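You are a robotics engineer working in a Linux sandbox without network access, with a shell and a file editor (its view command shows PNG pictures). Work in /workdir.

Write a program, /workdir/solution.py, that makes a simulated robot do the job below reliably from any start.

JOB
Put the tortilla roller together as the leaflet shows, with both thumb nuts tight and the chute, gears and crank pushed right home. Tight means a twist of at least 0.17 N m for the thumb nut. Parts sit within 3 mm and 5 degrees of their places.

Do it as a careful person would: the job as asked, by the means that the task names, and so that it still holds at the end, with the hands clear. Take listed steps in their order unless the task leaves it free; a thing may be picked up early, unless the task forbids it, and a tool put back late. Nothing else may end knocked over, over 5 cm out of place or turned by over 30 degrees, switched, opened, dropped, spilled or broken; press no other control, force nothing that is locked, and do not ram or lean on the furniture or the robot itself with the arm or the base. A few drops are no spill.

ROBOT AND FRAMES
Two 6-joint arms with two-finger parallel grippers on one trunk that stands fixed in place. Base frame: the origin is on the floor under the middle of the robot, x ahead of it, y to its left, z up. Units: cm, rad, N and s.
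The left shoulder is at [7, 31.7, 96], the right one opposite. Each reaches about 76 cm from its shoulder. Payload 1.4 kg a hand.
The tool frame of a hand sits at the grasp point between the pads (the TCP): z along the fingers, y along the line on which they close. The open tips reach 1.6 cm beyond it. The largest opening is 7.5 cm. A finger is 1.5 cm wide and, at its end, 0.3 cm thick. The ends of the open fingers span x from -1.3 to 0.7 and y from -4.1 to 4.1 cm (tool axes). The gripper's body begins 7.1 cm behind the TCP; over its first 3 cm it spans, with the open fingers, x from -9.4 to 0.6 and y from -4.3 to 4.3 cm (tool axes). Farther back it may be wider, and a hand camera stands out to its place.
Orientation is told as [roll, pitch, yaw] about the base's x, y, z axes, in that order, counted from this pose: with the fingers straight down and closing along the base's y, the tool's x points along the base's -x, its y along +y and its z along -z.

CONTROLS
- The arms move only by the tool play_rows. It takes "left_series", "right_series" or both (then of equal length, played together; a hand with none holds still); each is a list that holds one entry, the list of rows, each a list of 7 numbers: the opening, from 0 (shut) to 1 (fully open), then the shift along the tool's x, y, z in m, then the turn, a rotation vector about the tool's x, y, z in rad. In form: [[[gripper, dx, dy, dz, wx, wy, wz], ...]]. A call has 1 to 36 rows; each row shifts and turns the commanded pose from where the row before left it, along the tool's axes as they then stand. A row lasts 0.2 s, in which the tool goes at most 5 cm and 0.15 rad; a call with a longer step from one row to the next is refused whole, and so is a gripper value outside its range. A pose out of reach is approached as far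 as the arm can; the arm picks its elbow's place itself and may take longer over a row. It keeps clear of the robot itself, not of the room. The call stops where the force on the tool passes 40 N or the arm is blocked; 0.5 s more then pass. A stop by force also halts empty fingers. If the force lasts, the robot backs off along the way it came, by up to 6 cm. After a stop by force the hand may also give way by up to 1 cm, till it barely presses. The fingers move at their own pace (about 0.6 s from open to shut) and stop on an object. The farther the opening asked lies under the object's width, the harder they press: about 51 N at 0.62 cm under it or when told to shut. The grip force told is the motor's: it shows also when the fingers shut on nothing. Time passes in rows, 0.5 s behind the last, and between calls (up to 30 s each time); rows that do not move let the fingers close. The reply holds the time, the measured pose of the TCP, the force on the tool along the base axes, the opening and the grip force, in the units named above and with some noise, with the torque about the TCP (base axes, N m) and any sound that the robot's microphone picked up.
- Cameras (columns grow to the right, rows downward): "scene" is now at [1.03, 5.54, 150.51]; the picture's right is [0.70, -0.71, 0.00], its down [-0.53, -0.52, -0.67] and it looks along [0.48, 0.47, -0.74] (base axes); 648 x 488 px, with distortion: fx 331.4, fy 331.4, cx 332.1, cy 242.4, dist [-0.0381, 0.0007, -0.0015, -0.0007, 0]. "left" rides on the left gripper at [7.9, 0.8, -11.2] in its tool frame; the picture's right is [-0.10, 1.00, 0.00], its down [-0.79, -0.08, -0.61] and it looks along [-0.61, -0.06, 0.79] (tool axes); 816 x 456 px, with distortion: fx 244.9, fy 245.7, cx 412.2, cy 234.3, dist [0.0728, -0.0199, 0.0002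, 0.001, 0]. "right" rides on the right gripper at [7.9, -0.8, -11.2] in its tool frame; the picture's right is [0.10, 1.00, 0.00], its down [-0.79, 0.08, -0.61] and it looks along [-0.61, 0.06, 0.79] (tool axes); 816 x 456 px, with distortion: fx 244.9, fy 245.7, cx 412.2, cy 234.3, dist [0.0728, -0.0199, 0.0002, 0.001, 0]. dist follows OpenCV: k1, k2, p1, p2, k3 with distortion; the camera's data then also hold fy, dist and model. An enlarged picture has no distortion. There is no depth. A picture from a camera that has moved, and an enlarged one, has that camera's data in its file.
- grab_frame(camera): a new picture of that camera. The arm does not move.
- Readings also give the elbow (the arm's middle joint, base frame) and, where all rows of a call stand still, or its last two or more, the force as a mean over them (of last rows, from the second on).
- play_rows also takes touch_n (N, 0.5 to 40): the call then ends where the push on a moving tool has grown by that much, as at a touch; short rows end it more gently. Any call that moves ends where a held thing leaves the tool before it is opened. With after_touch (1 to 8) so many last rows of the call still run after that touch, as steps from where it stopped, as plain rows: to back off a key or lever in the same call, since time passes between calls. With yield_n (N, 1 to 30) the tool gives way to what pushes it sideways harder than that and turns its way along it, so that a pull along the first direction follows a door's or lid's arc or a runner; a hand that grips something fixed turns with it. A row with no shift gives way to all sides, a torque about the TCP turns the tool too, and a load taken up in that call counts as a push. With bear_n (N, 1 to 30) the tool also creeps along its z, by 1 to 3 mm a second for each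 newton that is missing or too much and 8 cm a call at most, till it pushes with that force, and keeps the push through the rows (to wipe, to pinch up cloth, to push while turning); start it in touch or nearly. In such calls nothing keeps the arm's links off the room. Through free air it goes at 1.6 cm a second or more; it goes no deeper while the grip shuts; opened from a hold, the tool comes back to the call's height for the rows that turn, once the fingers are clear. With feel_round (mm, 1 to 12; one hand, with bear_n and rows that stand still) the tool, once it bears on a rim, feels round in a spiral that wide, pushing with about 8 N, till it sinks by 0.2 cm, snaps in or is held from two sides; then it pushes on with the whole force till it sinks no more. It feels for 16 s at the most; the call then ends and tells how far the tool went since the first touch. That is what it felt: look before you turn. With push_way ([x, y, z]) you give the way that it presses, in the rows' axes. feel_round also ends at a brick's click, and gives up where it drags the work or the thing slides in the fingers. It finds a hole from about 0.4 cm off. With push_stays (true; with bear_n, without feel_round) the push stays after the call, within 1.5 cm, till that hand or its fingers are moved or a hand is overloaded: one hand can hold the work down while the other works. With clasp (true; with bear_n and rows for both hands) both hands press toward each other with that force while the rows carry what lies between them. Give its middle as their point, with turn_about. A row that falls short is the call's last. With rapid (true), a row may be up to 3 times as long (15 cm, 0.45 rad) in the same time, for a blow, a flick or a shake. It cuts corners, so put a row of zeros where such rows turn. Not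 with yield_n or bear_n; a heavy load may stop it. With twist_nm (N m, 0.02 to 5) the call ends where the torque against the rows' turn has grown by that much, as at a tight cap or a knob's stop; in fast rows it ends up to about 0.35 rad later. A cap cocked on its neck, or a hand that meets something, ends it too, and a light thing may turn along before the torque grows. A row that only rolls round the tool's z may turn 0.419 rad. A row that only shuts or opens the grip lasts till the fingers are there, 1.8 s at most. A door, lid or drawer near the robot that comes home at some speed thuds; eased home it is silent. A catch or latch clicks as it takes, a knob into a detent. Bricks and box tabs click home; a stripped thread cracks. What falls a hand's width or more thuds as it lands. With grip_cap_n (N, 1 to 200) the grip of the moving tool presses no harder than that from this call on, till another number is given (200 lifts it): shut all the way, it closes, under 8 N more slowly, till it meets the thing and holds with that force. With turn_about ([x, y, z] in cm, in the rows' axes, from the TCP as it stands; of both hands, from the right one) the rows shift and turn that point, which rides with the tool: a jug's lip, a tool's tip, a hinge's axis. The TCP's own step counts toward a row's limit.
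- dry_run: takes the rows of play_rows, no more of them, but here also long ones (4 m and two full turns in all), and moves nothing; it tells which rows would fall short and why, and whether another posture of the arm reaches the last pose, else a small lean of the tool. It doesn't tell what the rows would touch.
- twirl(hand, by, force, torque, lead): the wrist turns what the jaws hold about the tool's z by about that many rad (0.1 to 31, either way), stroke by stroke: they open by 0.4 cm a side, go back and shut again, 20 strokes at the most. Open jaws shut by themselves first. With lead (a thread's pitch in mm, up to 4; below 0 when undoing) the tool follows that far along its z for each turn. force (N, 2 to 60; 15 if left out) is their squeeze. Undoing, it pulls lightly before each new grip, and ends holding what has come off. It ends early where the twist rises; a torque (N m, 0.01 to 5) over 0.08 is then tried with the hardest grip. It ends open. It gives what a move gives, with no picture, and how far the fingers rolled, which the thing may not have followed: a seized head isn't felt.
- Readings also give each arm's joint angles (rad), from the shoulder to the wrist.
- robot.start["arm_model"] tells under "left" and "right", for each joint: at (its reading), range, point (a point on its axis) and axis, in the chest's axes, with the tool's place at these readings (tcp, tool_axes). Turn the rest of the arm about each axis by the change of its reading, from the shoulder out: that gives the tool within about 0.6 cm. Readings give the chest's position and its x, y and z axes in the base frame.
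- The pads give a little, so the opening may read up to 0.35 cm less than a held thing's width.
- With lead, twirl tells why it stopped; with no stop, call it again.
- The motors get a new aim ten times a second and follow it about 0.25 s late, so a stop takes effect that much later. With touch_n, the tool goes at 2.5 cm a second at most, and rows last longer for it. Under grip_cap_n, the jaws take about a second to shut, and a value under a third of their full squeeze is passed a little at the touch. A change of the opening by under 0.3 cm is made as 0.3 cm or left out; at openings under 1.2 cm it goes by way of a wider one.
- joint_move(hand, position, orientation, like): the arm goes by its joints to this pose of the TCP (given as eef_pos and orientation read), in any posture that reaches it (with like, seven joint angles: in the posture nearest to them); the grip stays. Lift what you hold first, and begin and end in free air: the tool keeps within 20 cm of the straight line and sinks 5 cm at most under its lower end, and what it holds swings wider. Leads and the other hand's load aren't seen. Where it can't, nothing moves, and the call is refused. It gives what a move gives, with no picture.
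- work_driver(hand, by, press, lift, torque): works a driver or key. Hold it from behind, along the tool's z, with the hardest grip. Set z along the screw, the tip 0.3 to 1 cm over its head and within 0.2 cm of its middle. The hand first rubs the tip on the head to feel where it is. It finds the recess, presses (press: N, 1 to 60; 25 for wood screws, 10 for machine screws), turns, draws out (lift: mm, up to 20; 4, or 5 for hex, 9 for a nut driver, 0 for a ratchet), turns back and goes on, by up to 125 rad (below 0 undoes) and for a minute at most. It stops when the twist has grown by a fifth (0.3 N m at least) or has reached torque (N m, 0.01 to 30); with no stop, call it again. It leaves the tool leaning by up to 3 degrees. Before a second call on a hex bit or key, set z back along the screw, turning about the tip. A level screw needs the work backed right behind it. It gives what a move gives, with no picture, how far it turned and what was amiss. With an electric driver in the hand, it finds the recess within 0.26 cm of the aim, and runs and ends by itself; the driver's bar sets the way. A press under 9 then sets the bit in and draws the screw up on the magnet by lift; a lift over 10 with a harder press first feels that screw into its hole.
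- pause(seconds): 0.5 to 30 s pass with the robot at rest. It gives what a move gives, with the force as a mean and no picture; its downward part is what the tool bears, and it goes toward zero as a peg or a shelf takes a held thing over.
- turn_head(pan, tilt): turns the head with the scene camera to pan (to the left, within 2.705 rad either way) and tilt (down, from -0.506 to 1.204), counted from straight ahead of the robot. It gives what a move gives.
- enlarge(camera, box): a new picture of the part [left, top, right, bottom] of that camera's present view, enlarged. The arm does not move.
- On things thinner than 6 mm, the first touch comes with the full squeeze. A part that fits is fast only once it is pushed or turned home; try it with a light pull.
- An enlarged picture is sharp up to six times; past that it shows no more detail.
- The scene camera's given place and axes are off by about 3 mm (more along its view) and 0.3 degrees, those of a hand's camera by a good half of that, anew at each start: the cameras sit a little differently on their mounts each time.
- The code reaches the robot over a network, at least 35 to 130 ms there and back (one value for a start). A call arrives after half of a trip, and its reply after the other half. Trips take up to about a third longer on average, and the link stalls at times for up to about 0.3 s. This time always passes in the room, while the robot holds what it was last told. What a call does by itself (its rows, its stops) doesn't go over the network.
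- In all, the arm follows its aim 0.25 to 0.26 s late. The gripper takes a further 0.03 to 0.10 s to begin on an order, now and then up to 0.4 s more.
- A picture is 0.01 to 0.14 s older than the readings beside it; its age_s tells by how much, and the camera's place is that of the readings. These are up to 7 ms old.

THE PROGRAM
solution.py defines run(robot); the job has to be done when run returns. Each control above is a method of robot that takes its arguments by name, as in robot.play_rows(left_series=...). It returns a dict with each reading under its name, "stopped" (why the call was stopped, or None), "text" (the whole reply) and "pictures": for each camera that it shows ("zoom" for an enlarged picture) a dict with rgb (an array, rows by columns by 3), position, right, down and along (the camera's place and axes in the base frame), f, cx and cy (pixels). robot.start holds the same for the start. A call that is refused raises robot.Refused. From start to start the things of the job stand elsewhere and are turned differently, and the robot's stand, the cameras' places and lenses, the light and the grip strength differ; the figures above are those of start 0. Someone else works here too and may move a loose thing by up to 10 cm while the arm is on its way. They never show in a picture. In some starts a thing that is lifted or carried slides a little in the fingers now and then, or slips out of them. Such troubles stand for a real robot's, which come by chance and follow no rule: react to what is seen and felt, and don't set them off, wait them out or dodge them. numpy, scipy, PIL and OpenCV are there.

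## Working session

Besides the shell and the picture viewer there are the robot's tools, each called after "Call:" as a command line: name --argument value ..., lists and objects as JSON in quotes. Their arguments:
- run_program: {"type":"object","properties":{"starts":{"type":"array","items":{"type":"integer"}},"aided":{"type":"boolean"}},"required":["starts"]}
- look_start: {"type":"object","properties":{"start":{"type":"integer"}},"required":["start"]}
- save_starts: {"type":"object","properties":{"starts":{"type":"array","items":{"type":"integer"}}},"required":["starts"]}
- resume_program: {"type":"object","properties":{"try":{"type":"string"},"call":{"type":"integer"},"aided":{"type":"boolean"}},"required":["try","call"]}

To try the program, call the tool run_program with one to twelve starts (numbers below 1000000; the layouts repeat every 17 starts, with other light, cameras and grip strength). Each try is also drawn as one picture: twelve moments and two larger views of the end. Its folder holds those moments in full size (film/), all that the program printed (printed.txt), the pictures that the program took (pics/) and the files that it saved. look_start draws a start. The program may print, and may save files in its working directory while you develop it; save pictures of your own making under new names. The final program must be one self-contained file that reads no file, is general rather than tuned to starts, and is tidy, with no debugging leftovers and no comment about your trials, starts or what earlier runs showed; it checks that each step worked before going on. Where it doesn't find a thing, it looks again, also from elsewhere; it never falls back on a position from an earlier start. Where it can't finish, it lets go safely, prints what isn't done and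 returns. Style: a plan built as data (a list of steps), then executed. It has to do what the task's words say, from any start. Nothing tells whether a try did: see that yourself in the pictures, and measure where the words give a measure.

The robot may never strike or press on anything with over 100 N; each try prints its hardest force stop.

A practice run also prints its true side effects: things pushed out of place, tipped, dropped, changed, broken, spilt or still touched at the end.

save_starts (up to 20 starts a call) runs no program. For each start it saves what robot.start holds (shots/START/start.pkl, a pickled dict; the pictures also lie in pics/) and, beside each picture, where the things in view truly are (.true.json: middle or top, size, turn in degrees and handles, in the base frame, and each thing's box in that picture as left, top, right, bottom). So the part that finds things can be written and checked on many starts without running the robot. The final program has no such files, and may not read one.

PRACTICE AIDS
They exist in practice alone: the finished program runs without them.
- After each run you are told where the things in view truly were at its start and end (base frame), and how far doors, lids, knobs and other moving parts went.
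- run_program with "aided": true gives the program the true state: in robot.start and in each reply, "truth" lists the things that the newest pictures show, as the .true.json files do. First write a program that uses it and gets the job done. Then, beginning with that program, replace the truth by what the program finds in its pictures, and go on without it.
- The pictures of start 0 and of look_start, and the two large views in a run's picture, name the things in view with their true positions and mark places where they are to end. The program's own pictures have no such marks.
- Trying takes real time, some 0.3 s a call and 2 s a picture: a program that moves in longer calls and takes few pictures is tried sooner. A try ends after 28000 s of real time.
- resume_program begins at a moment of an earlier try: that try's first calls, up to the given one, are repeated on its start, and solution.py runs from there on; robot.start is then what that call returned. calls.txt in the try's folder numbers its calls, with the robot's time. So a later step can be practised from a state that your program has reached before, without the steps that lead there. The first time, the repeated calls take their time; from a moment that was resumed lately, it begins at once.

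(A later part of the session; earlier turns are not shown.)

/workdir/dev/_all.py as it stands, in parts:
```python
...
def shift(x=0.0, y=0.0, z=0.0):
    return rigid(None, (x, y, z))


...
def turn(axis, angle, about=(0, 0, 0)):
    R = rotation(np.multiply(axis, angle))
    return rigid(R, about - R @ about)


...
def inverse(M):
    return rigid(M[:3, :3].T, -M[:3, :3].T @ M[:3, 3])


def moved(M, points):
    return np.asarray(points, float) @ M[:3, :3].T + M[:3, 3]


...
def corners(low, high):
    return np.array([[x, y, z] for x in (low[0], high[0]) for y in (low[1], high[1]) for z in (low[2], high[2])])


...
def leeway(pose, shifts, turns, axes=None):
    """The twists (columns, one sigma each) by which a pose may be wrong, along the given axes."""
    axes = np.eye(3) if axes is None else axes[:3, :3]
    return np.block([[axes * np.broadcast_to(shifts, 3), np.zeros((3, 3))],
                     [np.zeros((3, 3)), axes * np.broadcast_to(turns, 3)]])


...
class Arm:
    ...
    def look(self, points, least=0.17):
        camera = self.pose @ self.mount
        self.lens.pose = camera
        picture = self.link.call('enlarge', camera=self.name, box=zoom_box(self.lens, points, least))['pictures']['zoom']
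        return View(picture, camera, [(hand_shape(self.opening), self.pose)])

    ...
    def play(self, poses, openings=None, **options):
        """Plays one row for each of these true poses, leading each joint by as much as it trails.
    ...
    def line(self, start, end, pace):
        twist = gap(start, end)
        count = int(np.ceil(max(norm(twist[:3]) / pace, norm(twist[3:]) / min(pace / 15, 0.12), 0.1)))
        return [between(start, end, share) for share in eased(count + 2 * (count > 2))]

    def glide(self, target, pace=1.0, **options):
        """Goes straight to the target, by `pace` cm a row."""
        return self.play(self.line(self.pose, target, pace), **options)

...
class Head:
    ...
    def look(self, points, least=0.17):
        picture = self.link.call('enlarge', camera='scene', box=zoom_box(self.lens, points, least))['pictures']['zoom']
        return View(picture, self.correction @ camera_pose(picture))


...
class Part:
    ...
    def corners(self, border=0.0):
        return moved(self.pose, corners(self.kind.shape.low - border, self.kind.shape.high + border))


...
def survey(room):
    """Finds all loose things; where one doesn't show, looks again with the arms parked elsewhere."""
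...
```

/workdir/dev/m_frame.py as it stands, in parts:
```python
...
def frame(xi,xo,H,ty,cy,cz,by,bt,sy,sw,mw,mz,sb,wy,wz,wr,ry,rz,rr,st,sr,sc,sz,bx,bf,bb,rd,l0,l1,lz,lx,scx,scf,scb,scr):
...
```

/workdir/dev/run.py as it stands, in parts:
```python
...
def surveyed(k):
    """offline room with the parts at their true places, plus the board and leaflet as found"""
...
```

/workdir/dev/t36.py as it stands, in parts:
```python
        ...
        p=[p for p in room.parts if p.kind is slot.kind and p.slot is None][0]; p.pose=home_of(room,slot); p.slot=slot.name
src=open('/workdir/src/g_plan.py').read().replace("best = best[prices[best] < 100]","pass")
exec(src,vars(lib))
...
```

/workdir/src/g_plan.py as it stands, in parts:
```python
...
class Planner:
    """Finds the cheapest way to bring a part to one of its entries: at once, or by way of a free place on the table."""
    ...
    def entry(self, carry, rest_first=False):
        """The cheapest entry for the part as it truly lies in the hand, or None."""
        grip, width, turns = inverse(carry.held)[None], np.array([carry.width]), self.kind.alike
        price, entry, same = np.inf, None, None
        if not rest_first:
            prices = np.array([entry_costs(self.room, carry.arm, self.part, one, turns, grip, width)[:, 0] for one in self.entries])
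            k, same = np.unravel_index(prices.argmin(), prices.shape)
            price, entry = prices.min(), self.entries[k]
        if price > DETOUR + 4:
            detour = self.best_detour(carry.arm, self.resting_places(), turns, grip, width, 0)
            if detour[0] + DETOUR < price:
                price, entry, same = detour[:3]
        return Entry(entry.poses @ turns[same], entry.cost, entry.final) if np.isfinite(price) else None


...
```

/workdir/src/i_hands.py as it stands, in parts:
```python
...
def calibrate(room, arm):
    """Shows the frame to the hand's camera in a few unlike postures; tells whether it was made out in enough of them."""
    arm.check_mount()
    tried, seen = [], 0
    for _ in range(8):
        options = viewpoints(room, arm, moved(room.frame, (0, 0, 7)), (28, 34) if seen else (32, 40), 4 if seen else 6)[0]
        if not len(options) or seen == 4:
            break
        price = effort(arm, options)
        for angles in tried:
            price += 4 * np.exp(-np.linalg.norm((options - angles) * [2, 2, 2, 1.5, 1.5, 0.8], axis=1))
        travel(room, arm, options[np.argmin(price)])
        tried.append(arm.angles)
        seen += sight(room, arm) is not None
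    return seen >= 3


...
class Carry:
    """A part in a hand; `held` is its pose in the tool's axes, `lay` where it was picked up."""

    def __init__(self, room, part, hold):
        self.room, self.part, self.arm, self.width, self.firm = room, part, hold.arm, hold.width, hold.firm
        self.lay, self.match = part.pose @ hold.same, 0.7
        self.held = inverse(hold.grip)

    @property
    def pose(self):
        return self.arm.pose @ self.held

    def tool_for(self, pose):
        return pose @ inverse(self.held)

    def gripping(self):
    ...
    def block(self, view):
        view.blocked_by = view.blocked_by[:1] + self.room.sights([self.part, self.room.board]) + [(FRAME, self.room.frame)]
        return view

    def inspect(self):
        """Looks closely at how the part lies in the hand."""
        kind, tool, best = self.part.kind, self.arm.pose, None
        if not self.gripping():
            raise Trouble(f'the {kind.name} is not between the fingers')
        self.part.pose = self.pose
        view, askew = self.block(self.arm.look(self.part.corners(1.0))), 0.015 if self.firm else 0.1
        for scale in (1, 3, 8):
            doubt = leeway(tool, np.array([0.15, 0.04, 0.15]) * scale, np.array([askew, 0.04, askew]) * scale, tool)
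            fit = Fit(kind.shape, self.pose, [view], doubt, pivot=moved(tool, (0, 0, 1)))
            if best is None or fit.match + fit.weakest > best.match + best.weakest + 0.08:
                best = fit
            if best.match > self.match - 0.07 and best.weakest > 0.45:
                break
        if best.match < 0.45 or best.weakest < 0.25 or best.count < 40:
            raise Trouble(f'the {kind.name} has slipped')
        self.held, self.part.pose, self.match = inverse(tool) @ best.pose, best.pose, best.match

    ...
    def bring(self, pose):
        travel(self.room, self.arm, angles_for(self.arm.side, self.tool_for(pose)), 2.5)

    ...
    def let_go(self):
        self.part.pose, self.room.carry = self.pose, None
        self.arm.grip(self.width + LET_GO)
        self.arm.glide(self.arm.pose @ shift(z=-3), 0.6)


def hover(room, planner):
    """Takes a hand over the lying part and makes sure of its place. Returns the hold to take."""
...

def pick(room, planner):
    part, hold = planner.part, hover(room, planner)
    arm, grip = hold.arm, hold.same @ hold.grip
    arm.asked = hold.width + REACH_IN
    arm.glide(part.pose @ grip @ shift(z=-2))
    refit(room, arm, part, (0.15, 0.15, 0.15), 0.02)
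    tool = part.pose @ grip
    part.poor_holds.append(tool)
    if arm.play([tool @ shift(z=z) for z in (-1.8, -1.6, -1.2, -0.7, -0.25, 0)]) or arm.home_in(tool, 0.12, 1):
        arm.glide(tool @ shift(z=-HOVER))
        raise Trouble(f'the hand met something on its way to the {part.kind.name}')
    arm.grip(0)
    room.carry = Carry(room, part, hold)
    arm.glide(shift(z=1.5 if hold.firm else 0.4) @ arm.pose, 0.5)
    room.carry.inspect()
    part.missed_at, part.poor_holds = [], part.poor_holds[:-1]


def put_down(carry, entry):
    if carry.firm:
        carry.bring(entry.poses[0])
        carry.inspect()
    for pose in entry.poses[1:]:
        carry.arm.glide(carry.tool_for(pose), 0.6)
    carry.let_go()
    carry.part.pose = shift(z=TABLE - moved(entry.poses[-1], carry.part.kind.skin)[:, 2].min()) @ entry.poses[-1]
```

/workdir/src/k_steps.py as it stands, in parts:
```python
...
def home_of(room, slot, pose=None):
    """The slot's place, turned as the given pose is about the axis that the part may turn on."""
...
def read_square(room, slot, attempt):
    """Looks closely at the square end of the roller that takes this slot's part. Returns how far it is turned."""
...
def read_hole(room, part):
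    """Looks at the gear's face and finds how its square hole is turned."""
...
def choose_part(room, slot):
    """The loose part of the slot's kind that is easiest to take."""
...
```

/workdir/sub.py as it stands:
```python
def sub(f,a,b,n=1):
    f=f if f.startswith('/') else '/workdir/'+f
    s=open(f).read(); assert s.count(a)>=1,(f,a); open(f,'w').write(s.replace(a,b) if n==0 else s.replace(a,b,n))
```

```bash
cd /workdir; cat > /tmp/e1.py <<'E'
from sub import sub
sub('src/i_hands.py','''    """A part in a hand; `held` is its pose in the tool's axes, `lay` where it was picked up."""

    def __init__(self, room, part, hold):
        self.room, self.part, self.arm, self.width, self.firm = room, part, hold.arm, hold.width, hold.firm
        self.lay, self.match = part.pose @ hold.same, 0.7
        self.held = inverse(hold.grip)
''','''    """A part in a hand; `held` is its pose in the tool's axes."""

    def __init__(self, room, part, hold):
        self.room, self.part, self.arm, self.width = room, part, hold.arm, hold.width
        self.held, self.match = inverse(hold.grip), 0.7
''')
sub('src/i_hands.py','''        view, askew = self.block(self.arm.look(self.part.corners(1.0))), 0.015 if self.firm else 0.1
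        for scale in (1, 3, 8):
            doubt = leeway(tool, np.array([0.15, 0.04, 0.15]) * scale, np.array([askew, 0.04, askew]) * scale, tool)
''','''        view = self.block(self.arm.look(self.part.corners(1.0)))
        for scale in (1, 3, 8):
            doubt = leeway(tool, np.array([0.15, 0.04, 0.15]) * scale, np.array([0.015, 0.04, 0.015]) * scale, tool)
''')
sub('src/i_hands.py','''def pick(room, planner):
    part, hold = planner.part, hover(room, planner)
''','''def pinch(room, part, hold):
    """Goes down from where the hand hovers, and shuts it on the part."""
''')
sub('src/i_hands.py','''    room.carry = Carry(room, part, hold)
    arm.glide(shift(z=1.5 if hold.firm else 0.4) @ arm.pose, 0.5)
    room.carry.inspect()
    part.missed_at, part.poor_holds = [], part.poor_holds[:-1]


def put_down(carry, entry):
    if carry.firm:
        carry.bring(entry.poses[0])
        carry.inspect()
    for pose in entry.poses[1:]:
        carry.arm.glide(carry.tool_for(pose), 0.6)
    carry.let_go()
''','''    room.carry = Carry(room, part, hold)


def lift(carry):
    carry.arm.glide(shift(z=1.5) @ carry.arm.pose, 0.5)
    carry.inspect()
    carry.part.missed_at, carry.part.poor_holds = [], carry.part.poor_holds[:-1]


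def drag(carry, poses):
    """Draws the part through these poses and leaves it there."""
    tools = [carry.tool_for(pose) for pose in poses]
    carry.arm.play([step for a, b in zip([carry.arm.pose, *tools], tools) for step in carry.arm.line(a, b, 0.7)])
    carry.let_go()
    carry.part.tumbled = True


def put_down(carry, entry):
    carry.bring(entry.poses[0])
    carry.inspect()
    carry.arm.glide(carry.tool_for(entry.poses[-1]), 0.6)
    carry.let_go()
''')
sub('src/k_steps.py','''    for _ in range(8):
        if room.carry is None:
            goal = home_of(room, slot) @ turn(X, read_square(room, slot, misses) if slot.shaft else 0)
            if part.kind is GEAR:
                read_hole(room, part)
            planner, misses_here = Planner(room, part, slot.entries(goal)), 0
            pick(room, planner)
        carry = room.carry
''','''    for _ in range(10):
        if room.carry is None:
            goal = home_of(room, slot) @ turn(X, read_square(room, slot, misses) if slot.shaft else 0)
            if part.kind is GEAR:
                read_hole(room, part)
            planner, misses_here = Planner(room, part, slot.entries(goal)), 0
            hold = hover(room, planner)
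            pinch(room, part, hold)
            if hold.drag is not None:
                drag(room.carry, hold.drag)
                survey(room)
                part = choose_part(room, slot)
                continue
            lift(room.carry)
        carry = room.carry
''')
sub('src/g_plan.py','''        if not rest_first:
            prices''','''        if not rest_first:
            prices''')
E
python /tmp/e1.py; grep -n "firm\b\|\.lay\b\|pick(" src/*.py dev/run.py dev/full.py; cat dev/run.py; echo '{"setbacks":4,"verb":0}' > dev/opt.json
```

```text
"""dev harness: the real sources + logging"""
from lib import *
import lib, os, traceback
LOG=[]; N=[0]
_fit=Fit.__init__
def fit_logged(self,shape,guess,views,doubt,*a,**k):
    t=time.process_time(); _fit(self,shape,guess,views,doubt,*a,**k); t=time.process_time()-t
    if k.get('most',700)<300: return
    name=next((x.name.split()[0] for x in vars(lib).values() if isinstance(x,Kind) and x.shape is shape),'frame' if shape is FRAME else 'other')
    tw=doubt@self.state; N[0]+=1
    print(f'   fit#{N[0]} {name} m={self.match:.2f} w={self.weakest:.2f} n={self.count} d={tw[:3].round(2)} {(tw[3:]/DEG).round(1)} {t:.1f}s')
    os.makedirs('fits',exist_ok=True); cv2.imwrite(f'fits/{N[0]:03d}.jpg',draw(views[0],[(shape,self.pose)],txt=f'{N[0]} {name} {self.match:.2f}',most=900))
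Fit.__init__=fit_logged
_learn=Arm.learn
def learn_logged(self,pose,spread,pivot):
    LOG.append(dict(arm=self.name,reading=self.reading,pose=pose,spread=spread,pivot=pivot,before=self.pose,opening=self.opening,t=self.link.readings['time'])); _learn(self,pose,spread,pivot)
Arm.learn=learn_logged
TIMES=[]; SPENT=collections.Counter(); _call=Link.call; VERB=[0]; CALLS=[0]
def call_logged(self,control,**a):
    t=time.time(); t0=self.readings['time']; r=_call(self,control,**a); CALLS[0]+=1; SPENT[control]+=time.time()-t; SPENT['n_'+control]+=1; TIMES.append((control,time.time()-t,self.readings['time']-t0,list(r.get('pictures',{})),list(a)))
    if control not in('enlarge','grab_frame') and (VERB[0] or r['stopped']):
        h='right' if 'right_series' in a or a.get('hand')=='right' else 'left'
        print(f"   call{CALLS[0]} {h} {({k:v for k,v in a.items() if 'series' not in k and k!='push_way'})} p={r[h+'_eef_pos']} f={r[h+'_wrist_force']} tq={r[h+'_wrist_torque']} o={r[h+'_opening']} g={r[h+'_gripper_force']} {(r['stopped'] or '')[:(70 if 'feel_round' not in a else 400)]}",'')
    odd=[l for l in r['text'].split('\n') if not l.startswith(('time','left joints','right joints','left_','right_','chest','head','stopped')) and 'so far' not in l] if control not in('enlarge','grab_frame','turn_head') else []
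    if odd: print('   NOTE',CALLS[0],odd)
    return r
Link.call=call_logged
KINDS={'tortilla chute':CHUTE,'plain roller':PLAIN,'forming roller':FORMING,'bearing bar':BAR,'roller gear':GEAR,'roller crank':CRANK,'dough hopper':HOPPER,'thumb nut':NUT}
def true_pose(t):
    k=KINDS[t['name']]; R=turn(Z,t['yaw']*DEG)@turn(X,(90 if k is CRANK else -t['tilt'])*DEG)
    return shift(*t['centre'])@R@shift(*-k.middle)
def rel(room,M):
    A=inverse(room.frame)@M; return f'{A[:3,3].round(2)} {(turn_of(A)/DEG).round(1)}'
def snap(room,name='state'):
    """so that resume_program can go on from here"""
    link=room.link; robot=link.robot; link.robot=None; pickle.dump(room,open(f'{name}.pkl','wb')); link.robot=robot; print(f'== snap {name} after call {CALLS[0]}')
def unsnap(robot,run,name):
    room=pickle.load(open(glob.glob(f'/workdir/runs/{int(run):03d}_*/{name}.pkl')[0],'rb')); room.link.robot=robot; room.link.readings.update(robot.start)
    for a in room.arms: a.ways=getattr(a,'ways',np.zeros(6))
    for p in room.parts: p.kind=next(k for k in KINDS.values() if k.name==p.kind.name)
    return room
def photo(room,pts,name,least=.17):
    lens=View(room.link.call('grab_frame',camera='scene')['pictures']['scene'])
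    p=room.link.call('enlarge',camera='scene',box=zoom_box(lens,pts,least))['pictures']['zoom']; cv2.imwrite(name+'.png',p['rgb'][:,:,::-1]); return View(p)
def guarded(f):
    def run(robot):
        try: f(robot)
        except Exception: traceback.print_exc(file=sys.stdout)
        pickle.dump(LOG,open('learn.pkl','wb'))
    return run
import core0,json
def setup(robot,k=1,F=(54.87,7.56,-89.9)):
    room=Room(Link(robot)); room.frame=shift(*F[:2],74)@turn(Z,F[2]*DEG)
    room.parts=[Part(KINDS[t['name']],true_pose(t)) for t in json.load(open(f'/workdir/shots/{k}/pics/000_scene.true.json'))['things'] if t['name'] in KINDS]
    room.home={a.name:angles_for(a.side,core0.tool([24,30*a.side,101])) for a in room.arms}
    for a in room.arms: travel(room,a,room.home[a.name])
    room.head.face(room.frame[:3,3])
    v=room.scene(moved(room.frame,corners((-10,-10,0),(10,10,14)))); f=Fit(FRAME,room.frame,[v],leeway(room.frame,.4,.006)); room.head.correct(room.frame@inverse(f.pose))
    for a in room.arms:
        print(calibrate(room,a),a.errors[:14]); travel(room,a,room.home[a.name])
    snap(room,'cal'); return room
def chooser(room,part,entries):
    def choose(arms,near):
        def costs(a):
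            c=pick_costs(room,a,part,part.pose)
            if near is not None: c+=8*np.linalg.norm((part.pose@part.kind.grips)[:,:3,:3]-near[:3,:3],axis=(1,2))
            return c
        t=time.process_time(); h=cheapest(best_hold(room,a,part,costs(a),entries) for a in arms)
        T=inverse(room.frame)@h.entry.poses[-1]@h.grip; print(f'hold {h.arm.name} cost={h.cost:.2f} z={T[:3,2].round(2)} y={T[:3,1].round(2)} p={T[:3,3].round(2)} pickz={(part.pose@h.grip)[:3,2].round(2)} {h.entry.notes} {time.process_time()-t:.1f}s'); return h
    return choose
def truth(room,name,near=None):
    """true middle (base frame) of a thing in the newest pictures"""
    ts=[t for t in room.link.readings.get('truth',[]) if t['name']==name]
    return [(t['centre'],t['yaw'],t['tilt']) for t in ts]
def layout(k):
    """an offline room with the true places of layout k"""
    class R: start=pickle.load(open(f'/workdir/shots/{k}/start.pkl','rb'))
    room=Room(Link(R)); room.frame=pickle.load(open('/workdir/dev/frames.pkl','rb'))[k].copy(); room.frame[2,3]=74
    things={}
    for f in glob.glob(f'/workdir/shots/{k}/pics/*.true.json'):
        for t in json.load(open(f))['things']: things[t['name'],tuple(t['centre'])]=t
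    room.things=list(things.values()); order=list(KINDS)
    room.parts=[Part(KINDS[t['name']],true_pose(t)) for t in sorted((t for t in room.things if t['name'] in KINDS),key=lambda t:order.index(t['name']))]
    for a in room.arms:
        room.link.readings[a.name+'_eef_pos']=[24,30*a.side,108]; room.link.readings[a.name+'_orientation']=[0,0,0]
    return room
def resight(room,a): 
    return sight(room,a)
def survey_data(k):
    room,v,tr=pickle.load(open(glob.glob(f'/workdir/runs/02[23]_start{k}/log.pkl')[0],'rb'))
    w=View({'rgb':v.rgb,'f':v.focal[0],'cx':v.centre[0],'cy':v.centre[1]},v.pose); w.balls=v.balls
    room.truth=layout(k); return room,w
def surveyed(k):
    """offline room with the parts at their true places, plus the board and leaflet as found"""
    f=f'/workdir/dev/cache/{k}.pkl'; os.makedirs('/workdir/dev/cache',exist_ok=True); room=layout(k)
    if not os.path.exists(f):
        r,v=survey_data(k); room.parts,keep=[],room.parts; room.frame,F=r.frame,room.frame
        L=sightings(room,v,LEAFLET,LEAFLET.rests)[0][1].pose; B=sightings(room,v,BOARD,BOARD.rests)[0][1].pose; room.parts=keep; room.frame=F
        if k==0: B=shift(15.1,55.9,74)@turn(Z,-50*DEG)
        pickle.dump((L,B),open(f,'wb'))
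    room.leaflet.pose,room.board.pose=pickle.load(open(f,'rb')); room.parts+=[room.leaflet,room.board]
    for p in room.parts:
        if p.kind is GEAR and p.pose[2,3]<75: p.pose=p.pose@turn(Y,np.pi/2)
        if p.kind in(PLAIN,FORMING): p.pose=shift(*p.pose[:3,3])@turn(Z,heading(p.pose))
    return room
```

Call:
run_program --starts '[2,7]'

```text
start 2: the program ran to its end; ended at 570 s after 395 calls; force stops 0; side effects: none; picture: runs/040_start2/film.png
truly, at the start (base frame, cm): tortilla chute middle [53.6, -9.5, 76.9], turned 94.0 degrees; plain roller middle [65.6, 35.8, 76.0], turned -77.0 degrees; forming roller middle [43.8, 34.6, 76.8], turned -84.0 degrees; bearing bar middle [41.7, -3.7, 75.0], turned -5.0 degrees; bearing bar middle [44.9, -33.2, 75.0], turned -145.0 degrees; roller gear middle [35.8, 50.7, 76.1], turned 1.0 degrees; roller gear middle [35.5, 39.8, 76.8], turned -19.0 degrees; roller crank middle [38.2, -17.8, 75.1], turned -98.0 degrees; dough hopper middle [65.8, -27.7, 77.9], turned 169.0 degrees; thumb nut middle [39.8, 18.6, 74.8], turned 95.0 degrees; thumb nut middle [40.8, 5.1, 74.8], turned 139.0 degrees; drying board middle [43.5, 34.8, 74.7], turned -84.0 degrees
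truly, at the end (base frame, cm): tortilla chute middle [53.4, 8.2, 78.1], turned -90.0 degrees; plain roller middle [56.6, 8.3, 83.5], turned -90.0 degrees; forming roller middle [52.4, 7.8, 83.5], turned -90.0 degrees; bearing bar middle [54.5, 15.8, 85.2], turned 90.0 degrees; bearing bar middle [54.5, 0.2, 85.2], turned -91.0 degrees; roller gear middle [35.8, 50.7, 76.1], turned 1.0 degrees; roller gear middle [35.5, 39.8, 76.8], turned -19.0 degrees; roller crank middle [38.2, -17.8, 75.1], turned -98.0 degrees; dough hopper middle [65.8, -27.7, 77.9], turned 169.0 degrees; thumb nut middle [54.5, 15.8, 87.0], turned 115.0 degrees; thumb nut middle [41.8, 5.2, 75.1], turned 126.0 degrees; drying board middle [43.6, 34.8, 74.7], turned -84.0 degrees
Setback at "start a thumb nut on the right stud": the nut is not where it was.
Setback at "start a thumb nut on the right stud": the nut is not where it was.
Setback at "start a thumb nut on the right stud": no nut is to be seen.
Setback at "start a thumb nut on the right stud": no nut is to be seen.
Setback at "start a thumb nut on the right stud": no nut is to be seen.
== end (call 393, t=568, real 781)
undone 9

start 7: the program ran to its end; ended at 681 s after 503 calls; force stops 0; side effects: none; picture: runs/040_start7/film.png
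truly, at the start (base frame, cm): tortilla chute middle [55.4, -14.8, 76.9], turned -94.0 degrees; plain roller middle [75.9, 40.2, 76.0], turned 111.0 degrees; forming roller middle [56.0, 29.6, 76.8], turned -77.0 degrees; bearing bar middle [36.9, 15.2, 75.0], turned 140.0 degrees; bearing bar middle [42.8, -12.0, 75.0], turned -34.0 degrees; roller gear middle [36.4, 28.0, 76.0], turned 69.0 degrees; roller gear middle [49.6, 24.7, 76.8], turned -77.0 degrees; roller crank middle [42.7, -30.2, 75.1], turned -77.0 degrees; dough hopper middle [58.2, -32.9, 77.9], turned 78.0 degrees; thumb nut middle [41.6, 4.8, 74.8], turned -101.0 degrees; thumb nut middle [38.6, -0.6, 74.8], turned -127.0 degrees; drying board middle [55.8, 29.7, 74.7], turned -77.0 degrees
truly, at the end (base frame, cm): tortilla chute middle [53.5, 3.2, 78.1], turned -90.0 degrees; plain roller middle [56.6, 3.3, 83.5], turned -90.0 degrees; forming roller middle [52.4, 2.8, 83.5], turned -90.0 degrees; bearing bar middle [54.5, 10.8, 85.2], turned 89.0 degrees; bearing bar middle [54.5, -4.7, 85.2], turned -90.0 degrees; roller gear middle [36.4, 28.0, 76.0], turned 69.0 degrees; roller gear middle [49.6, 24.7, 76.8], turned -77.0 degrees; roller crank middle [42.7, -30.2, 75.1], turned -77.0 degrees; dough hopper middle [58.2, -32.9, 77.9], turned 78.0 degrees; thumb nut middle [42.7, 4.6, 75.1], turned -98.0 degrees; thumb nut middle [54.5, 10.8, 87.0], turned -166.0 degrees; drying board middle [55.8, 29.7, 74.7], turned -77.0 degrees
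Setback at "start a thumb nut on the left stud": the nut is not where it was.
Setback at "start a thumb nut on the left stud": the nut is not where it was.
Setback at "start a thumb nut on the right stud": no nut is to be seen.
Setback at "start a thumb nut on the right stud": no nut is to be seen.
Setback at "start a thumb nut on the right stud": no nut is to be seen.
Setback at "start a thumb nut on the right stud": no nut is to be seen.
Setback at "start a thumb nut on the right stud": no nut is to be seen.
== end (call 501, t=676, real 996)
undone 9
```

```bash
cd /workdir; cat log.sh; ls runs/040_start2 | head -50; grep -n "start a thumb nut on the right" runs/040_start2/log.txt | head -3; awk '/start a thumb nut on the right/{f=1} f' runs/040_start2/log.txt | grep -v NOTE | head -60 | cut -c1-170
```

```text
#!/bin/bash
# log.sh RUN[_startK] [from-regex] [lines]  : the log from a step on
d=$(ls -d /workdir/runs/$(printf %03d ${1%%_*})_*$( [[ $1 == *_* ]] && echo "start${1##*_}") | head -1)
if [ -z "$2" ]; then grep -E '^(==|Setback| gauge| hold| entry| square|Trace)' $d/log.txt; else awk -v r="$2" '$0~r{f=1} f' $d/log.txt | head -${3:-60} | cut -c1-${4:-170}; fi
calls.txt
end.png
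film
film.png
fits
log.txt
map12.jpg
map303.jpg
map311.jpg
map319.jpg
map331.jpg
map339.jpg
map346.jpg
map354.jpg
map362.jpg
map369.jpg
map377.jpg
map385.jpg
map393.jpg
pics
printed.txt
snap_0.0.pkl
snap_124.3.pkl
snap_145.2.pkl
snap_179.1.pkl
snap_212.1.pkl
snap_251.8.pkl
snap_280.8.pkl
snap_342.3.pkl
snap_471.8.pkl
snap_478.6.pkl
snap_509.7.pkl
snap_530.1.pkl
snap_546.5.pkl
snap_55.6.pkl
snap_567.6.pkl
snap_7.7.pkl
solution.py
times.pkl
348:== start a thumb nut on the right stud (call 290, t=472, real 606)
357:Setback at "start a thumb nut on the right stud": the nut is not where it was.
358:== start a thumb nut on the right stud AFTER SETBACK (call 294, t=479, real 615)
== start a thumb nut on the right stud (call 290, t=472, real 606)
 hold nut right cost=1.2 w=2.3 p=[  3.1 -14.5   1.9] z=[-0.19  0.62 -0.77] y=[-0.96 -0.29 -0.  ]
   fit#232 frame m=0.69 w=0.67 n=165 d=[-0.04 -0.15  0.12] [ 0.2 -0.3 -0.4] 0.1s
   fit#233 nut m=0.27 w=0.23 n=332 d=[ 0.29 -0.22 -0.32] [-0.2  0.4  0.9] 0.1s
   fit#234 nut m=0.26 w=0.24 n=334 d=[ 0.87 -0.03 -0.58] [-0.1 -0.   1.7] 0.0s
   fit#235 nut m=0.24 w=0.21 n=336 d=[ 0.39 -0.13 -0.38] [ 0.1  0.3 -7.2] 0.0s
   fit#236 nut m=0.27 w=0.27 n=344 d=[ 0.18 -0.27 -0.27] [-0.4  0.3  2.8] 0.1s
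   fit#237 nut m=0.33 w=0.25 n=360 d=[1.46 0.26 0.3 ] [ 0.9 -0.1  0.9] 0.1s
   fit#238 nut m=0.33 w=0.25 n=360 d=[1.5  0.28 0.28] [ 1.  -0.4  7.4] 0.1s
Setback at "start a thumb nut on the right stud": the nut is not where it was.
== start a thumb nut on the right stud AFTER SETBACK (call 294, t=479, real 615)
   fit#239 frame m=0.75 w=0.71 n=527 d=[ 0.  0. -0.] [-0. -0. -0.] 0.1s
   fit#240 frame m=0.75 w=0.71 n=531 d=[ 0. -0.  0.] [-0.  0.  0.] 0.1s
   fit#241 frame m=0.75 w=0.71 n=508 d=[-0.   -0.01  0.  ] [ 0. -0. -0.] 0.1s
 hold nut right cost=1.2 w=2.3 p=[  3.1 -13.6   1.9] z=[-0.26  0.59 -0.77] y=[-0.91 -0.41  0.  ]
   fit#242 frame m=0.61 w=0.57 n=253 d=[-0.03 -0.03  0.06] [ 0.3 -0.2  0.1] 0.1s
   fit#243 nut m=0.33 w=0.31 n=321 d=[0.5  0.46 0.27] [ 0.  -0.1  2.8] 0.1s
   fit#244 nut m=0.29 w=0.29 n=348 d=[0.02 0.11 0.48] [ 0.4 -0.6 -2.8] 0.0s
   fit#245 nut m=0.30 w=0.28 n=373 d=[-0.01  0.1   0.49] [ 0.5 -0.4  2.5] 0.0s
   fit#246 nut m=0.39 w=0.33 n=264 d=[2.91 5.   0.08] [-0.1  0.2  5.4] 0.1s
   fit#247 nut m=0.34 w=0.32 n=321 d=[0.4  0.4  0.33] [ 0.3  0.2 11.2] 0.1s
   fit#248 nut m=0.27 w=0.21 n=333 d=[0.79 0.4  0.17] [ 0.1 -0.3 -2.4] 0.1s
Setback at "start a thumb nut on the right stud": the nut is not where it was.
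== start a thumb nut on the right stud AFTER SETBACK (call 322, t=510, real 671)
   fit#249 frame m=0.75 w=0.72 n=532 d=[ 0.    0.01 -0.  ] [-0.  0. -0.] 0.1s
   fit#250 frame m=0.75 w=0.71 n=507 d=[-0.01 -0.01  0.  ] [ 0. -0.  0.] 0.1s
   fit#251 frame m=0.75 w=0.71 n=532 d=[ 0.01  0.01 -0.01] [-0.  0.  0.] 0.1s
Setback at "start a thumb nut on the right stud": no nut is to be seen.
== start a thumb nut on the right stud AFTER SETBACK (call 346, t=530, real 715)
   fit#252 frame m=0.75 w=0.71 n=527 d=[ 0.   -0.    0.01] [-0.  0. -0.] 0.1s
   fit#253 frame m=0.75 w=0.71 n=508 d=[-0.01 -0.01 -0.  ] [ 0.  0. -0.] 0.1s
   fit#254 frame m=0.74 w=0.70 n=535 d=[ 0.    0.01 -0.  ] [-0. -0.  0.] 0.1s
Setback at "start a thumb nut on the right stud": no nut is to be seen.
== start a thumb nut on the right stud AFTER SETBACK (call 369, t=546, real 747)
   fit#255 frame m=0.75 w=0.71 n=528 d=[ 0.  0. -0.] [ 0.  0. -0.] 0.1s
   fit#256 frame m=0.75 w=0.71 n=509 d=[-0.01 -0.01  0.01] [-0. -0. -0.] 0.1s
   fit#257 frame m=0.74 w=0.70 n=532 d=[ 0.01  0.   -0.01] [0. 0. 0.] 0.1s
Setback at "start a thumb nut on the right stud": no nut is to be seen.
== end (call 393, t=568, real 781)
{'turn_head': 1, 'n_turn_head': 1, 'grab_frame': 4, 'n_grab_frame': 2, 'play_rows': 487, 'n_play_rows': 190, 'enlarge': 186, 'n_enlarge': 202} cpu 102
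```

```bash
cd /workdir; cat tile.py | head -20; ls runs/040_start2/film runs/040_start7/film; cat runs/040_start2/log.txt | grep -v 'fit#\|NOTE' | head -70 | cut -c1-170
```

```text
import sys,cv2,numpy as np
def tile(files,out,cols=2,w=None):
    ims=[cv2.imread(f) if isinstance(f,str) else f for f in files]
    if w: ims=[cv2.resize(i,(w,int(i.shape[0]*w/i.shape[1])),interpolation=cv2.INTER_AREA if w<i.shape[1] else cv2.INTER_CUBIC) for i in ims]
    H=max(i.shape[0] for i in ims);W=max(i.shape[1] for i in ims)
    rows=-(-len(ims)//cols)
    o=np.zeros((rows*H,cols*W,3),np.uint8)
    for k,i in enumerate(ims):
        r,c=divmod(k,cols);o[r*H:r*H+i.shape[0],c*W:c*W+i.shape[1]]=i
    cv2.imwrite(out,o)
if __name__=='__main__':
    tile(sys.argv[4:],sys.argv[1],int(sys.argv[2]),int(sys.argv[3]) or None)
runs/040_start2/film:
00_0s.png
01_30s.png
02_56s.png
03_89s.png
04_115s.png
05_153s.png
06_196s.png
07_244s.png
08_303s.png
09_397s.png
10_498s.png
11_570s.png

runs/040_start7/film:
00_0s.png
01_29s.png
02_74s.png
03_94s.png
04_124s.png
05_154s.png
06_232s.png
07_289s.png
08_356s.png
09_448s.png
10_620s.png
11_681s.png
== find the frame (call 0, t=0, real 0)
== find the parts (call 5, t=8, real 11)
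   ends 0.03
   ends 0.60
   ends 0.12
   ends 0.52
== learn where the hands truly are (call 12, t=8, real 33)
== set the chute on the base (call 31, t=56, real 74)
 hold chute right cost=11.3 w=0.3 p=[24.   0.1  4.5] z=[-0.01  0.18 -0.98] y=[-1.   -0.07 -0.  ]
 hold chute right cost=11.5 w=0.3 p=[24.   0.2  4.5] z=[-0.01  0.18 -0.98] y=[-1.   -0.07 -0.  ]
  grip 0.24
 entry final=False cost=0.9 p=[ 38.6 -14.    4.3] z=[-0.15  0.08 -0.98] y=[-0.5  -0.87  0.  ]
  let go [ 35.96 -20.1    0.05] [  -0.3    0.5 -119.9]
 hold chute left cost=1.7 w=0.3 p=[ 29.8 -24.    3.7] z=[ 0.56 -0.32 -0.77] y=[0.5  0.87 0.  ]
 hold chute left cost=1.9 w=0.3 p=[ 30.  -24.3   3.9] z=[ 0.57 -0.33 -0.75] y=[ 0.5   0.87 -0.  ]
  grip 0.24
 entry final=True cost=0.0 p=[ 6.6 -9.7  4.8] z=[ 0.    0.64 -0.77] y=[-1.  0.  0.]
  at [  0.35 -14.97   2.48] [-0.5 -1.3  0. ] True
  at [ -0.13 -14.93   2.73] [-0.2  0.1 -0.1] True
  led [ 0.1  -9.92  3.04] [-0.  -0.3 -0.1] f=[-1.7  1.  -1.3]
  at [ 0.1  -9.93  3.08] [-0.1 -0.2 -0.2] True
  at [ 0.01 -9.97  2.92] [-0.1  0.1 -0.1] True
  led [ 0.04 -6.51  2.5 ] [ 0.  -0.1 -0.2] f=[-3.1  2.8  0.1]
  led [-0.08 -6.46  1.47] [0.2 0.2 0.3] f=[-2.3  0.6  3.4]
  at [-0.08 -6.43  1.56] [-0.1 -0.   0. ] True
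  let go [-0.08 -6.43  1.56] [-0.1 -0.   0. ]
 gauge base 5.40
== push the chute home (call 74, t=124, real 150)
  grip 0.0
   call80 right {'touch_n': 15} p=[48.05, 8.36, 77.83] f=[-1.5, -0.8, 2.6] tq=[-0.01, 0.06, 0.0] o=0.0 g=38.2 stopped in row 18 (right hand): the force on the tool change
 gauge base 0.03
== lay the plain roller in the rear slots (call 83, t=145, real 171)
 hold plain roller left cost=1.7 w=4.0 p=[-27.8  10.7   2.9] z=[ 0.09  0.35 -0.93] y=[-0.22  0.92  0.33]
   ends 0.10
   ends 0.39
 hold plain roller left cost=1.9 w=4.0 p=[-28.1  10.6   3. ] z=[ 0.09  0.36 -0.93] y=[-0.21  0.92  0.34]
  grip 3.94
 entry final=True cost=0.0 p=[-0.3  1.5 10.2] z=[ 0.17  0.62 -0.76] y=[0.   0.77 0.63]
  at [ 0.01  1.52 13.04] [39.1  0.8 -0.3] True
  at [-0.08  2.15 14.04] [41.1 -0.1  0.1] True
  led [-0.1   2.14  9.38] [39.7 -0.  -0.1] f=[-5.2  2.6  0.5]
  at [-0.    2.1   9.53] [40.6 -0.3 -0.1] True
  let go [-0.    2.1   9.53] [40.6 -0.3 -0.1]
 gauge rear -0.03
== lay the forming roller in the front slots (call 107, t=179, real 216)
 hold forming roller left cost=4.0 w=4.0 p=[-26.9 -10.9   3.8] z=[-0.03  0.11 -0.99] y=[-0.1   0.99  0.11]
   ends 0.03
   ends 0.30
 hold forming roller left cost=4.4 w=4.0 p=[-27.1 -11.1   3.7] z=[-0.01  0.12 -0.99] y=[-0.09  0.99  0.12]
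  grip 3.89
 entry final=True cost=2.2 p=[-0.2 -2.4 11.9] z=[ 0.    0.35 -0.94] y=[0.   0.94 0.35]
  at [ 0.24 -2.67 13.61] [19.9 -0.  -0. ] True
  at [-0.2  -2.08 13.94] [20.   0.3  0.3] True
  led [-0.05 -2.05 11.15] [19.9 -0.1 -0.3] f=[-1.  -0.2 -2.4]
  at [-0.03 -2.04 11.17] [18.2  0.5 -0.2] True
  let go [-0.03 -2.04 11.17] [18.2  0.5 -0.2]
 gauge front 0.21
== put a bearing bar on the left wall (call 131, t=212, real 263)
 hold bar left cost=1.8 w=1.8 p=[ 11.3 -12.8   2.7] z=[ 0.34 -0.03 -0.94] y=[ 0.09  1.   -0.  ]
 hold bar left cost=2.1 w=1.8 p=[ 11.3 -12.8   2.7] z=[ 0.34 -0.03 -0.94] y=[ 0.09  1.   -0.  ]
  grip 1.7
 entry final=True cost=0.0 p=[-7.8 -0.5 12.8] z=[ 0.    0.34 -0.94] y=[-1. -0. -0.]
  at [-7.77 -0.15 14.01] [-0.1  0.3 -0.1] True
  at [-7.78  0.07 13.95] [-0.2  0.1  0.2] True
  at [-7.83 -0.08 13.48] [-0.1 -0.1  0.2] True
  at [-7.87  0.1  12.95] [ 0. -0. -0.] True
  at [-7.85 -0.12 11.71] [-0.2 -0.  -0.1] True
  led [-7.8   0.   10.34] [ 0.1 -0.   0. ] f=[ 2.7 -0.4  5.7]
  at [-7.87 -0.12 10.56] [-0.2  0.2  0.1] True
   call155 left {'touch_n': 9} p=[54.13, 15.58, 87.61] f=[-4.1, 1.1, -0.2] tq=[0.02, 0.0, 0.04] o=1.7 g=56.0 stopped in row 5 (left hand): the force on the tool changed b
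```

View /workdir/runs/040_start2/film.png

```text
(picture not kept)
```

```bash
cd /workdir/dev; cat > t19.py <<'E'
from run import *
for k in range(17):
    room=surveyed(k); out=[]
    for p in room.parts:
        c=moved(inverse(room.frame),p.centre); pts=moved(inverse(room.frame)@p.pose,p.kind.skin)
        near=pts[(np.abs(pts[:,0])<7.5)&(pts[:,1]<-9)&(pts[:,1]>-23.5)]
        if len(near): out.append(f'{p.kind.name} {c[:2].round(1)} ymax={near[:,1].max():.1f} top={near[:,2].max():.1f}')
    print(k,room.frame[:2,3].round(0),out)
E
python t19.py; cd ..; awk '/== start a thumb nut on the left/{f=1} f' runs/040_start2/log.txt | grep -v 'fit#\|NOTE' | head -50 | cut -c1-190
```

```text
0 [43. 41.] ['bar [  6.6 -16. ] ymax=-15.0 top=2.0', 'nut [ -4.6 -20.2] ymax=-19.1 top=1.6']
1 [55.  8.] ['bar [ -5.1 -18.4] ymax=-14.4 top=2.0', 'nut [  1.8 -17.3] ymax=-16.1 top=1.6']
2 [54.  8.] ['nut [  3.4 -13.3] ymax=-12.1 top=1.6']
3 [55. -2.] ['bar [-10.4 -14.1] ymax=-16.8 top=2.0', 'nut [ -2.8 -17.5] ymax=-16.4 top=1.6', 'nut [  1.8 -15.4] ymax=-14.2 top=1.6']
4 [55.  8.] ['bar [ -9.6 -19.2] ymax=-17.7 top=2.0', 'nut [  1.8 -17.6] ymax=-16.5 top=1.6', 'nut [  6.2 -16.7] ymax=-15.6 top=1.6']
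5 [55.  8.] ['bar [  5.  -19.9] ymax=-18.7 top=2.0', 'bar [ -6.9 -13.2] ymax=-9.2 top=2.2']
6 [54.  3.] ['nut [  0.8 -17.3] ymax=-16.1 top=1.6']
7 [55.  4.] ['nut [ -1.3 -13.1] ymax=-11.9 top=1.6', 'nut [  4.1 -16.1] ymax=-14.9 top=1.6']
8 [54.  8.] ['bar [  2.1 -21. ] ymax=-18.4 top=2.0', 'bar [  9.  -11.2] ymax=-11.7 top=2.0', 'nut [ -5.2 -19.5] ymax=-18.4 top=1.6', 'nut [  1.5 -13.4] ymax=-12.3 top=1.6']
9 [54.  8.] ['bar [  5.5 -16.5] ymax=-12.6 top=2.0', 'nut [ -4.2 -13.5] ymax=-12.4 top=1.6']
10 [54.  9.] ['bar [ 10.2 -22.1] ymax=-20.5 top=2.0', 'nut [ -6.  -17.8] ymax=-16.6 top=1.6', 'nut [  4.1 -16.8] ymax=-15.7 top=1.6']
11 [54.  8.] ['bar [ 10.3 -17.5] ymax=-14.6 top=2.0']
12 [60. 18.] ['gear [ -9.5 -20.8] ymax=-20.5 top=1.8', 'nut [ -1.9 -19. ] ymax=-17.9 top=1.6', 'nut [  6.5 -21.5] ymax=-20.4 top=1.6']
13 [54. -3.] ['bar [ -6.4 -13.1] ymax=-12.2 top=2.0', 'nut [  2.4 -18.6] ymax=-17.4 top=1.6']
14 [55.  9.] ['nut [ -3.5 -20.4] ymax=-19.3 top=1.6']
15 [55.  8.] ['bar [  6.  -12.9] ymax=-11.7 top=2.0', 'nut [  1.2 -20.3] ymax=-19.2 top=1.6']
16 [55.  8.] ['bar [  3.1 -18.2] ymax=-15.5 top=2.0', 'nut [ -4.3 -17.2] ymax=-16.1 top=1.6']
== start a thumb nut on the left stud (call 182, t=281, real 350)
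 hold nut left cost=1.1 w=2.3 p=[-11.1 -14.8   2.1] z=[ 0.41  0.1  -0.91] y=[-0.23  0.97  0.  ]
 hold nut left cost=1.5 w=2.3 p=[-11.4 -14.9   2.3] z=[ 0.41  0.11 -0.91] y=[-0.26  0.96  0.  ]
  grip 2.27
 entry final=True cost=0.0 p=[-7.9 -0.6 14.9] z=[ 0.07  0.41 -0.91] y=[-0.98  0.18  0.01]
  at [-7.88  0.06 14.81] [   0.1   -0.2 -100.1] True
  at [-7.82 -0.07 13.57] [ -0.2  -0.2 -99.8] True
  at [-7.81  0.08 13.51] [   0.3    0.2 -100.2] True
  at [-7.84 -0.07 13.59] [  -0.5   -0.3 -100.2] True
  at [-7.79  0.08 13.51] [  0.7   0.5 -99.8] True
  at [-7.98 -0.06 13.6 ] [ -0.1  -0.3 -99.7] True
  at [-7.93  0.04 13.51] [   0.4    0.3 -100.1] True
  at [-7.83  0.17 13.63] [  -0.5   -0.1 -100.1] True
  at [-7.81  0.08 13.51] [   0.3    0.1 -100.2] True
  at [-7.73  0.07 13.65] [ -0.   -0.1 -99.8] True
  at [-7.73  0.07 13.51] [  0.3   0.1 -99.8] True
  at [-7.67 -0.06 13.53] [  -0.3    0.  -100.2] True
  at [-7.7  -0.04 13.51] [   0.2    0.2 -100. ] True
  at [-7.87 -0.19 13.56] [ -0.1  -0.  -99.8] True
  at [-7.85 -0.21 12.92] [  -0.5   -0.4 -100.2] True
  let go [-7.76 -0.17 12.91] [   0.1   -0.2 -145.7]
 gauge left stud 0.67
== tighten the left thumb nut (call 232, t=342, real 443)
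   call238 left {'rapid': True, 'twist_nm': 0.294} p=[54.62, 15.05, 89.88] f=[-2.9, 0.4, -0.7] tq=[0.06, 0.16, 0.01] o=2.27 g=56.2 stopped in row 3 (left hand): the torque grew by the amount
  grip 2.27
  grip 2.27
 gauge left stud 0.08
== start a thumb nut on the right stud (call 290, t=472, real 606)
 hold nut right cost=1.2 w=2.3 p=[  3.1 -14.5   1.9] z=[-0.19  0.62 -0.77] y=[-0.96 -0.29 -0.  ]
Setback at "start a thumb nut on the right stud": the nut is not where it was.
== start a thumb nut on the right stud AFTER SETBACK (call 294, t=479, real 615)
 hold nut right cost=1.2 w=2.3 p=[  3.1 -13.6   1.9] z=[-0.26  0.59 -0.77] y=[-0.91 -0.41  0.  ]
Setback at "start a thumb nut on the right stud": the nut is not where it was.
== start a thumb nut on the right stud AFTER SETBACK (call 322, t=510, real 671)
Setback at "start a thumb nut on the right stud": no nut is to be seen.
== start a thumb nut on the right stud AFTER SETBACK (call 346, t=530, real 715)
Setback at "start a thumb nut on the right stud": no nut is to be seen.
== start a thumb nut on the right stud AFTER SETBACK (call 369, t=546, real 747)
Setback at "start a thumb nut on the right stud": no nut is to be seen.
== end (call 393, t=568, real 781)
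{'turn_head': 1, 'n_turn_head': 1, 'grab_frame': 4, 'n_grab_frame': 2, 'play_rows': 487, 'n_play_rows': 190, 'enlarge': 186, 'n_enlarge': 202} cpu 102
```

```bash
cd /workdir; ./log.sh 40_7 | cut -c1-150 | head -60
```

```text
== find the frame (call 0, t=0, real 0)
== find the parts (call 5, t=8, real 11)
== learn where the hands truly are (call 12, t=8, real 32)
== set the chute on the base (call 31, t=57, real 76)
 hold chute right cost=1.5 w=0.3 p=[24.  -4.3  3.4] z=[ 0.04  0.49 -0.87] y=[-1.    0.07 -0.  ]
 hold chute right cost=1.6 w=0.3 p=[24.  -4.2  3.3] z=[ 0.03  0.5  -0.87] y=[-1.    0.07  0.  ]
 entry final=True cost=0.0 p=[  6.6 -11.    4.5] z=[-0.    0.5  -0.86] y=[-1. -0.  0.]
 entry final=False cost=0.7 p=[24.5 -3.2  3.6] z=[ 0.02  0.21 -0.98] y=[-1.    0.01 -0.02]
 hold chute right cost=1.5 w=0.3 p=[24.5 -3.7  3.3] z=[-0.    0.5  -0.87] y=[-1.  0.  0.]
 hold chute right cost=1.6 w=0.3 p=[24.5 -3.3  3.3] z=[-0.    0.5  -0.87] y=[-1. -0.  0.]
 entry final=True cost=0.0 p=[  6.5 -11.    4.5] z=[ 0.    0.5  -0.87] y=[-1.  0.  0.]
 gauge base 5.28
== push the chute home (call 103, t=144, real 196)
 gauge base 0.01
== lay the plain roller in the rear slots (call 113, t=165, real 219)
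 hold plain roller left cost=21.2 w=1.2 p=[-30.2  23.5   2.3] z=[-0.18  0.93 -0.33] y=[-0.13  0.32  0.94]
 hold plain roller left cost=22.0 w=1.2 p=[-30.9  23.3   2.2] z=[-0.16  0.9  -0.4 ] y=[-0.14  0.38  0.92]
 entry final=False cost=0.7 p=[ -7.1 -13.9   3.3] z=[ 0.18  0.36 -0.92] y=[-0.83 -0.44 -0.34]
 hold plain roller right cost=1.5 w=4.0 p=[ -2.6 -20.5   2.9] z=[-0.23  0.06 -0.97] y=[-0.85 -0.49  0.17]
 hold plain roller right cost=1.9 w=4.0 p=[ -2.8 -20.6   2.9] z=[-0.27  0.05 -0.96] y=[-0.84 -0.5   0.21]
 entry final=True cost=0.0 p=[ 0.5  1.6 10.1] z=[-0.17  0.63 -0.76] y=[-0.   -0.77 -0.64]
 gauge rear 0.04
== lay the forming roller in the front slots (call 152, t=232, real 299)
 hold forming roller left cost=4.2 w=4.0 p=[-26.9   1.3   3.8] z=[-0.03  0.11 -0.99] y=[-0.23  0.97  0.12]
 hold forming roller left cost=4.7 w=4.0 p=[-27.2   1.2   3.6] z=[-0.02  0.15 -0.99] y=[-0.23  0.96  0.15]
 entry final=True cost=2.2 p=[-0.2 -2.4 11.8] z=[ 0.    0.34 -0.94] y=[0.   0.94 0.34]
 gauge front 0.15
== put a bearing bar on the left wall (call 178, t=264, real 341)
 hold bar left cost=1.9 w=1.8 p=[-11.8 -17.9   2.7] z=[-0.26  0.22 -0.94] y=[-0.64 -0.77 -0.  ]
 hold bar left cost=2.1 w=1.8 p=[-11.7 -18.3   2.2] z=[-0.26  0.21 -0.94] y=[-0.63 -0.77  0.  ]
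 entry final=True cost=0.0 p=[-7.8 -0.4 12.8] z=[ 0.    0.35 -0.94] y=[-1.  0. -0.]
 gauge left wall 0.09
== put a bearing bar on the right wall (call 203, t=297, real 386)
 hold bar right cost=2.0 w=1.8 p=[ 15.5 -12.1   2.6] z=[-0.42  0.28 -0.86] y=[-0.56 -0.83 -0.  ]
 hold bar right cost=2.1 w=1.8 p=[ 15.6 -12.1   2.6] z=[-0.42  0.28 -0.86] y=[-0.55 -0.83 -0.  ]
 entry final=True cost=0.0 p=[ 7.8 -0.6 12.9] z=[ 0.01  0.51 -0.86] y=[-1.    0.01 -0.  ]
 gauge right wall 0.07
== start a thumb nut on the left stud (call 226, t=327, real 427)
 hold nut left cost=1.1 w=2.3 p=[ -2.4 -13.1   2. ] z=[ 0.49  0.11 -0.87] y=[-0.23  0.97  0.  ]
Setback at "start a thumb nut on the left stud": the nut is not where it was.
== start a thumb nut on the left stud AFTER SETBACK (call 229, t=333, real 435)
 hold nut left cost=1.1 w=2.3 p=[ -1.5 -12.6   2. ] z=[-0.05  0.5  -0.87] y=[-1.   -0.09  0.  ]
Setback at "start a thumb nut on the left stud": the nut is not where it was.
== start a thumb nut on the left stud AFTER SETBACK (call 256, t=363, real 486)
 hold nut left cost=1.1 w=2.3 p=[  3.5 -16.5   2. ] z=[ 0.1   0.49 -0.87] y=[-0.98  0.2   0.  ]
 hold nut left cost=2.1 w=2.3 p=[  3.4 -16.7   2.1] z=[ 0.14  0.48 -0.86] y=[-0.96  0.29  0.  ]
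 entry final=True cost=0.0 p=[-7.9 -0.6 14.8] z=[ 0.09  0.49 -0.87] y=[-0.98  0.17  0.  ]
 gauge left stud 0.77
== tighten the left thumb nut (call 332, t=448, real 631)
 gauge left stud 0.18
== start a thumb nut on the right stud (call 409, t=603, real 832)
Setback at "start a thumb nut on the right stud": no nut is to be seen.
== start a thumb nut on the right stud AFTER SETBACK (call 409, t=603, real 832)
Setback at "start a thumb nut on the right stud": no nut is to be seen.
== start a thumb nut on the right stud AFTER SETBACK (call 432, t=618, real 874)
Setback at "start a thumb nut on the right stud": no nut is to be seen.
== start a thumb nut on the right stud AFTER SETBACK (call 455, t=637, real 918)
Setback at "start a thumb nut on the right stud": no nut is to be seen.
== start a thumb nut on the right stud AFTER SETBACK (call 478, t=656, real 958)
Setback at "start a thumb nut on the right stud": no nut is to be seen.
```

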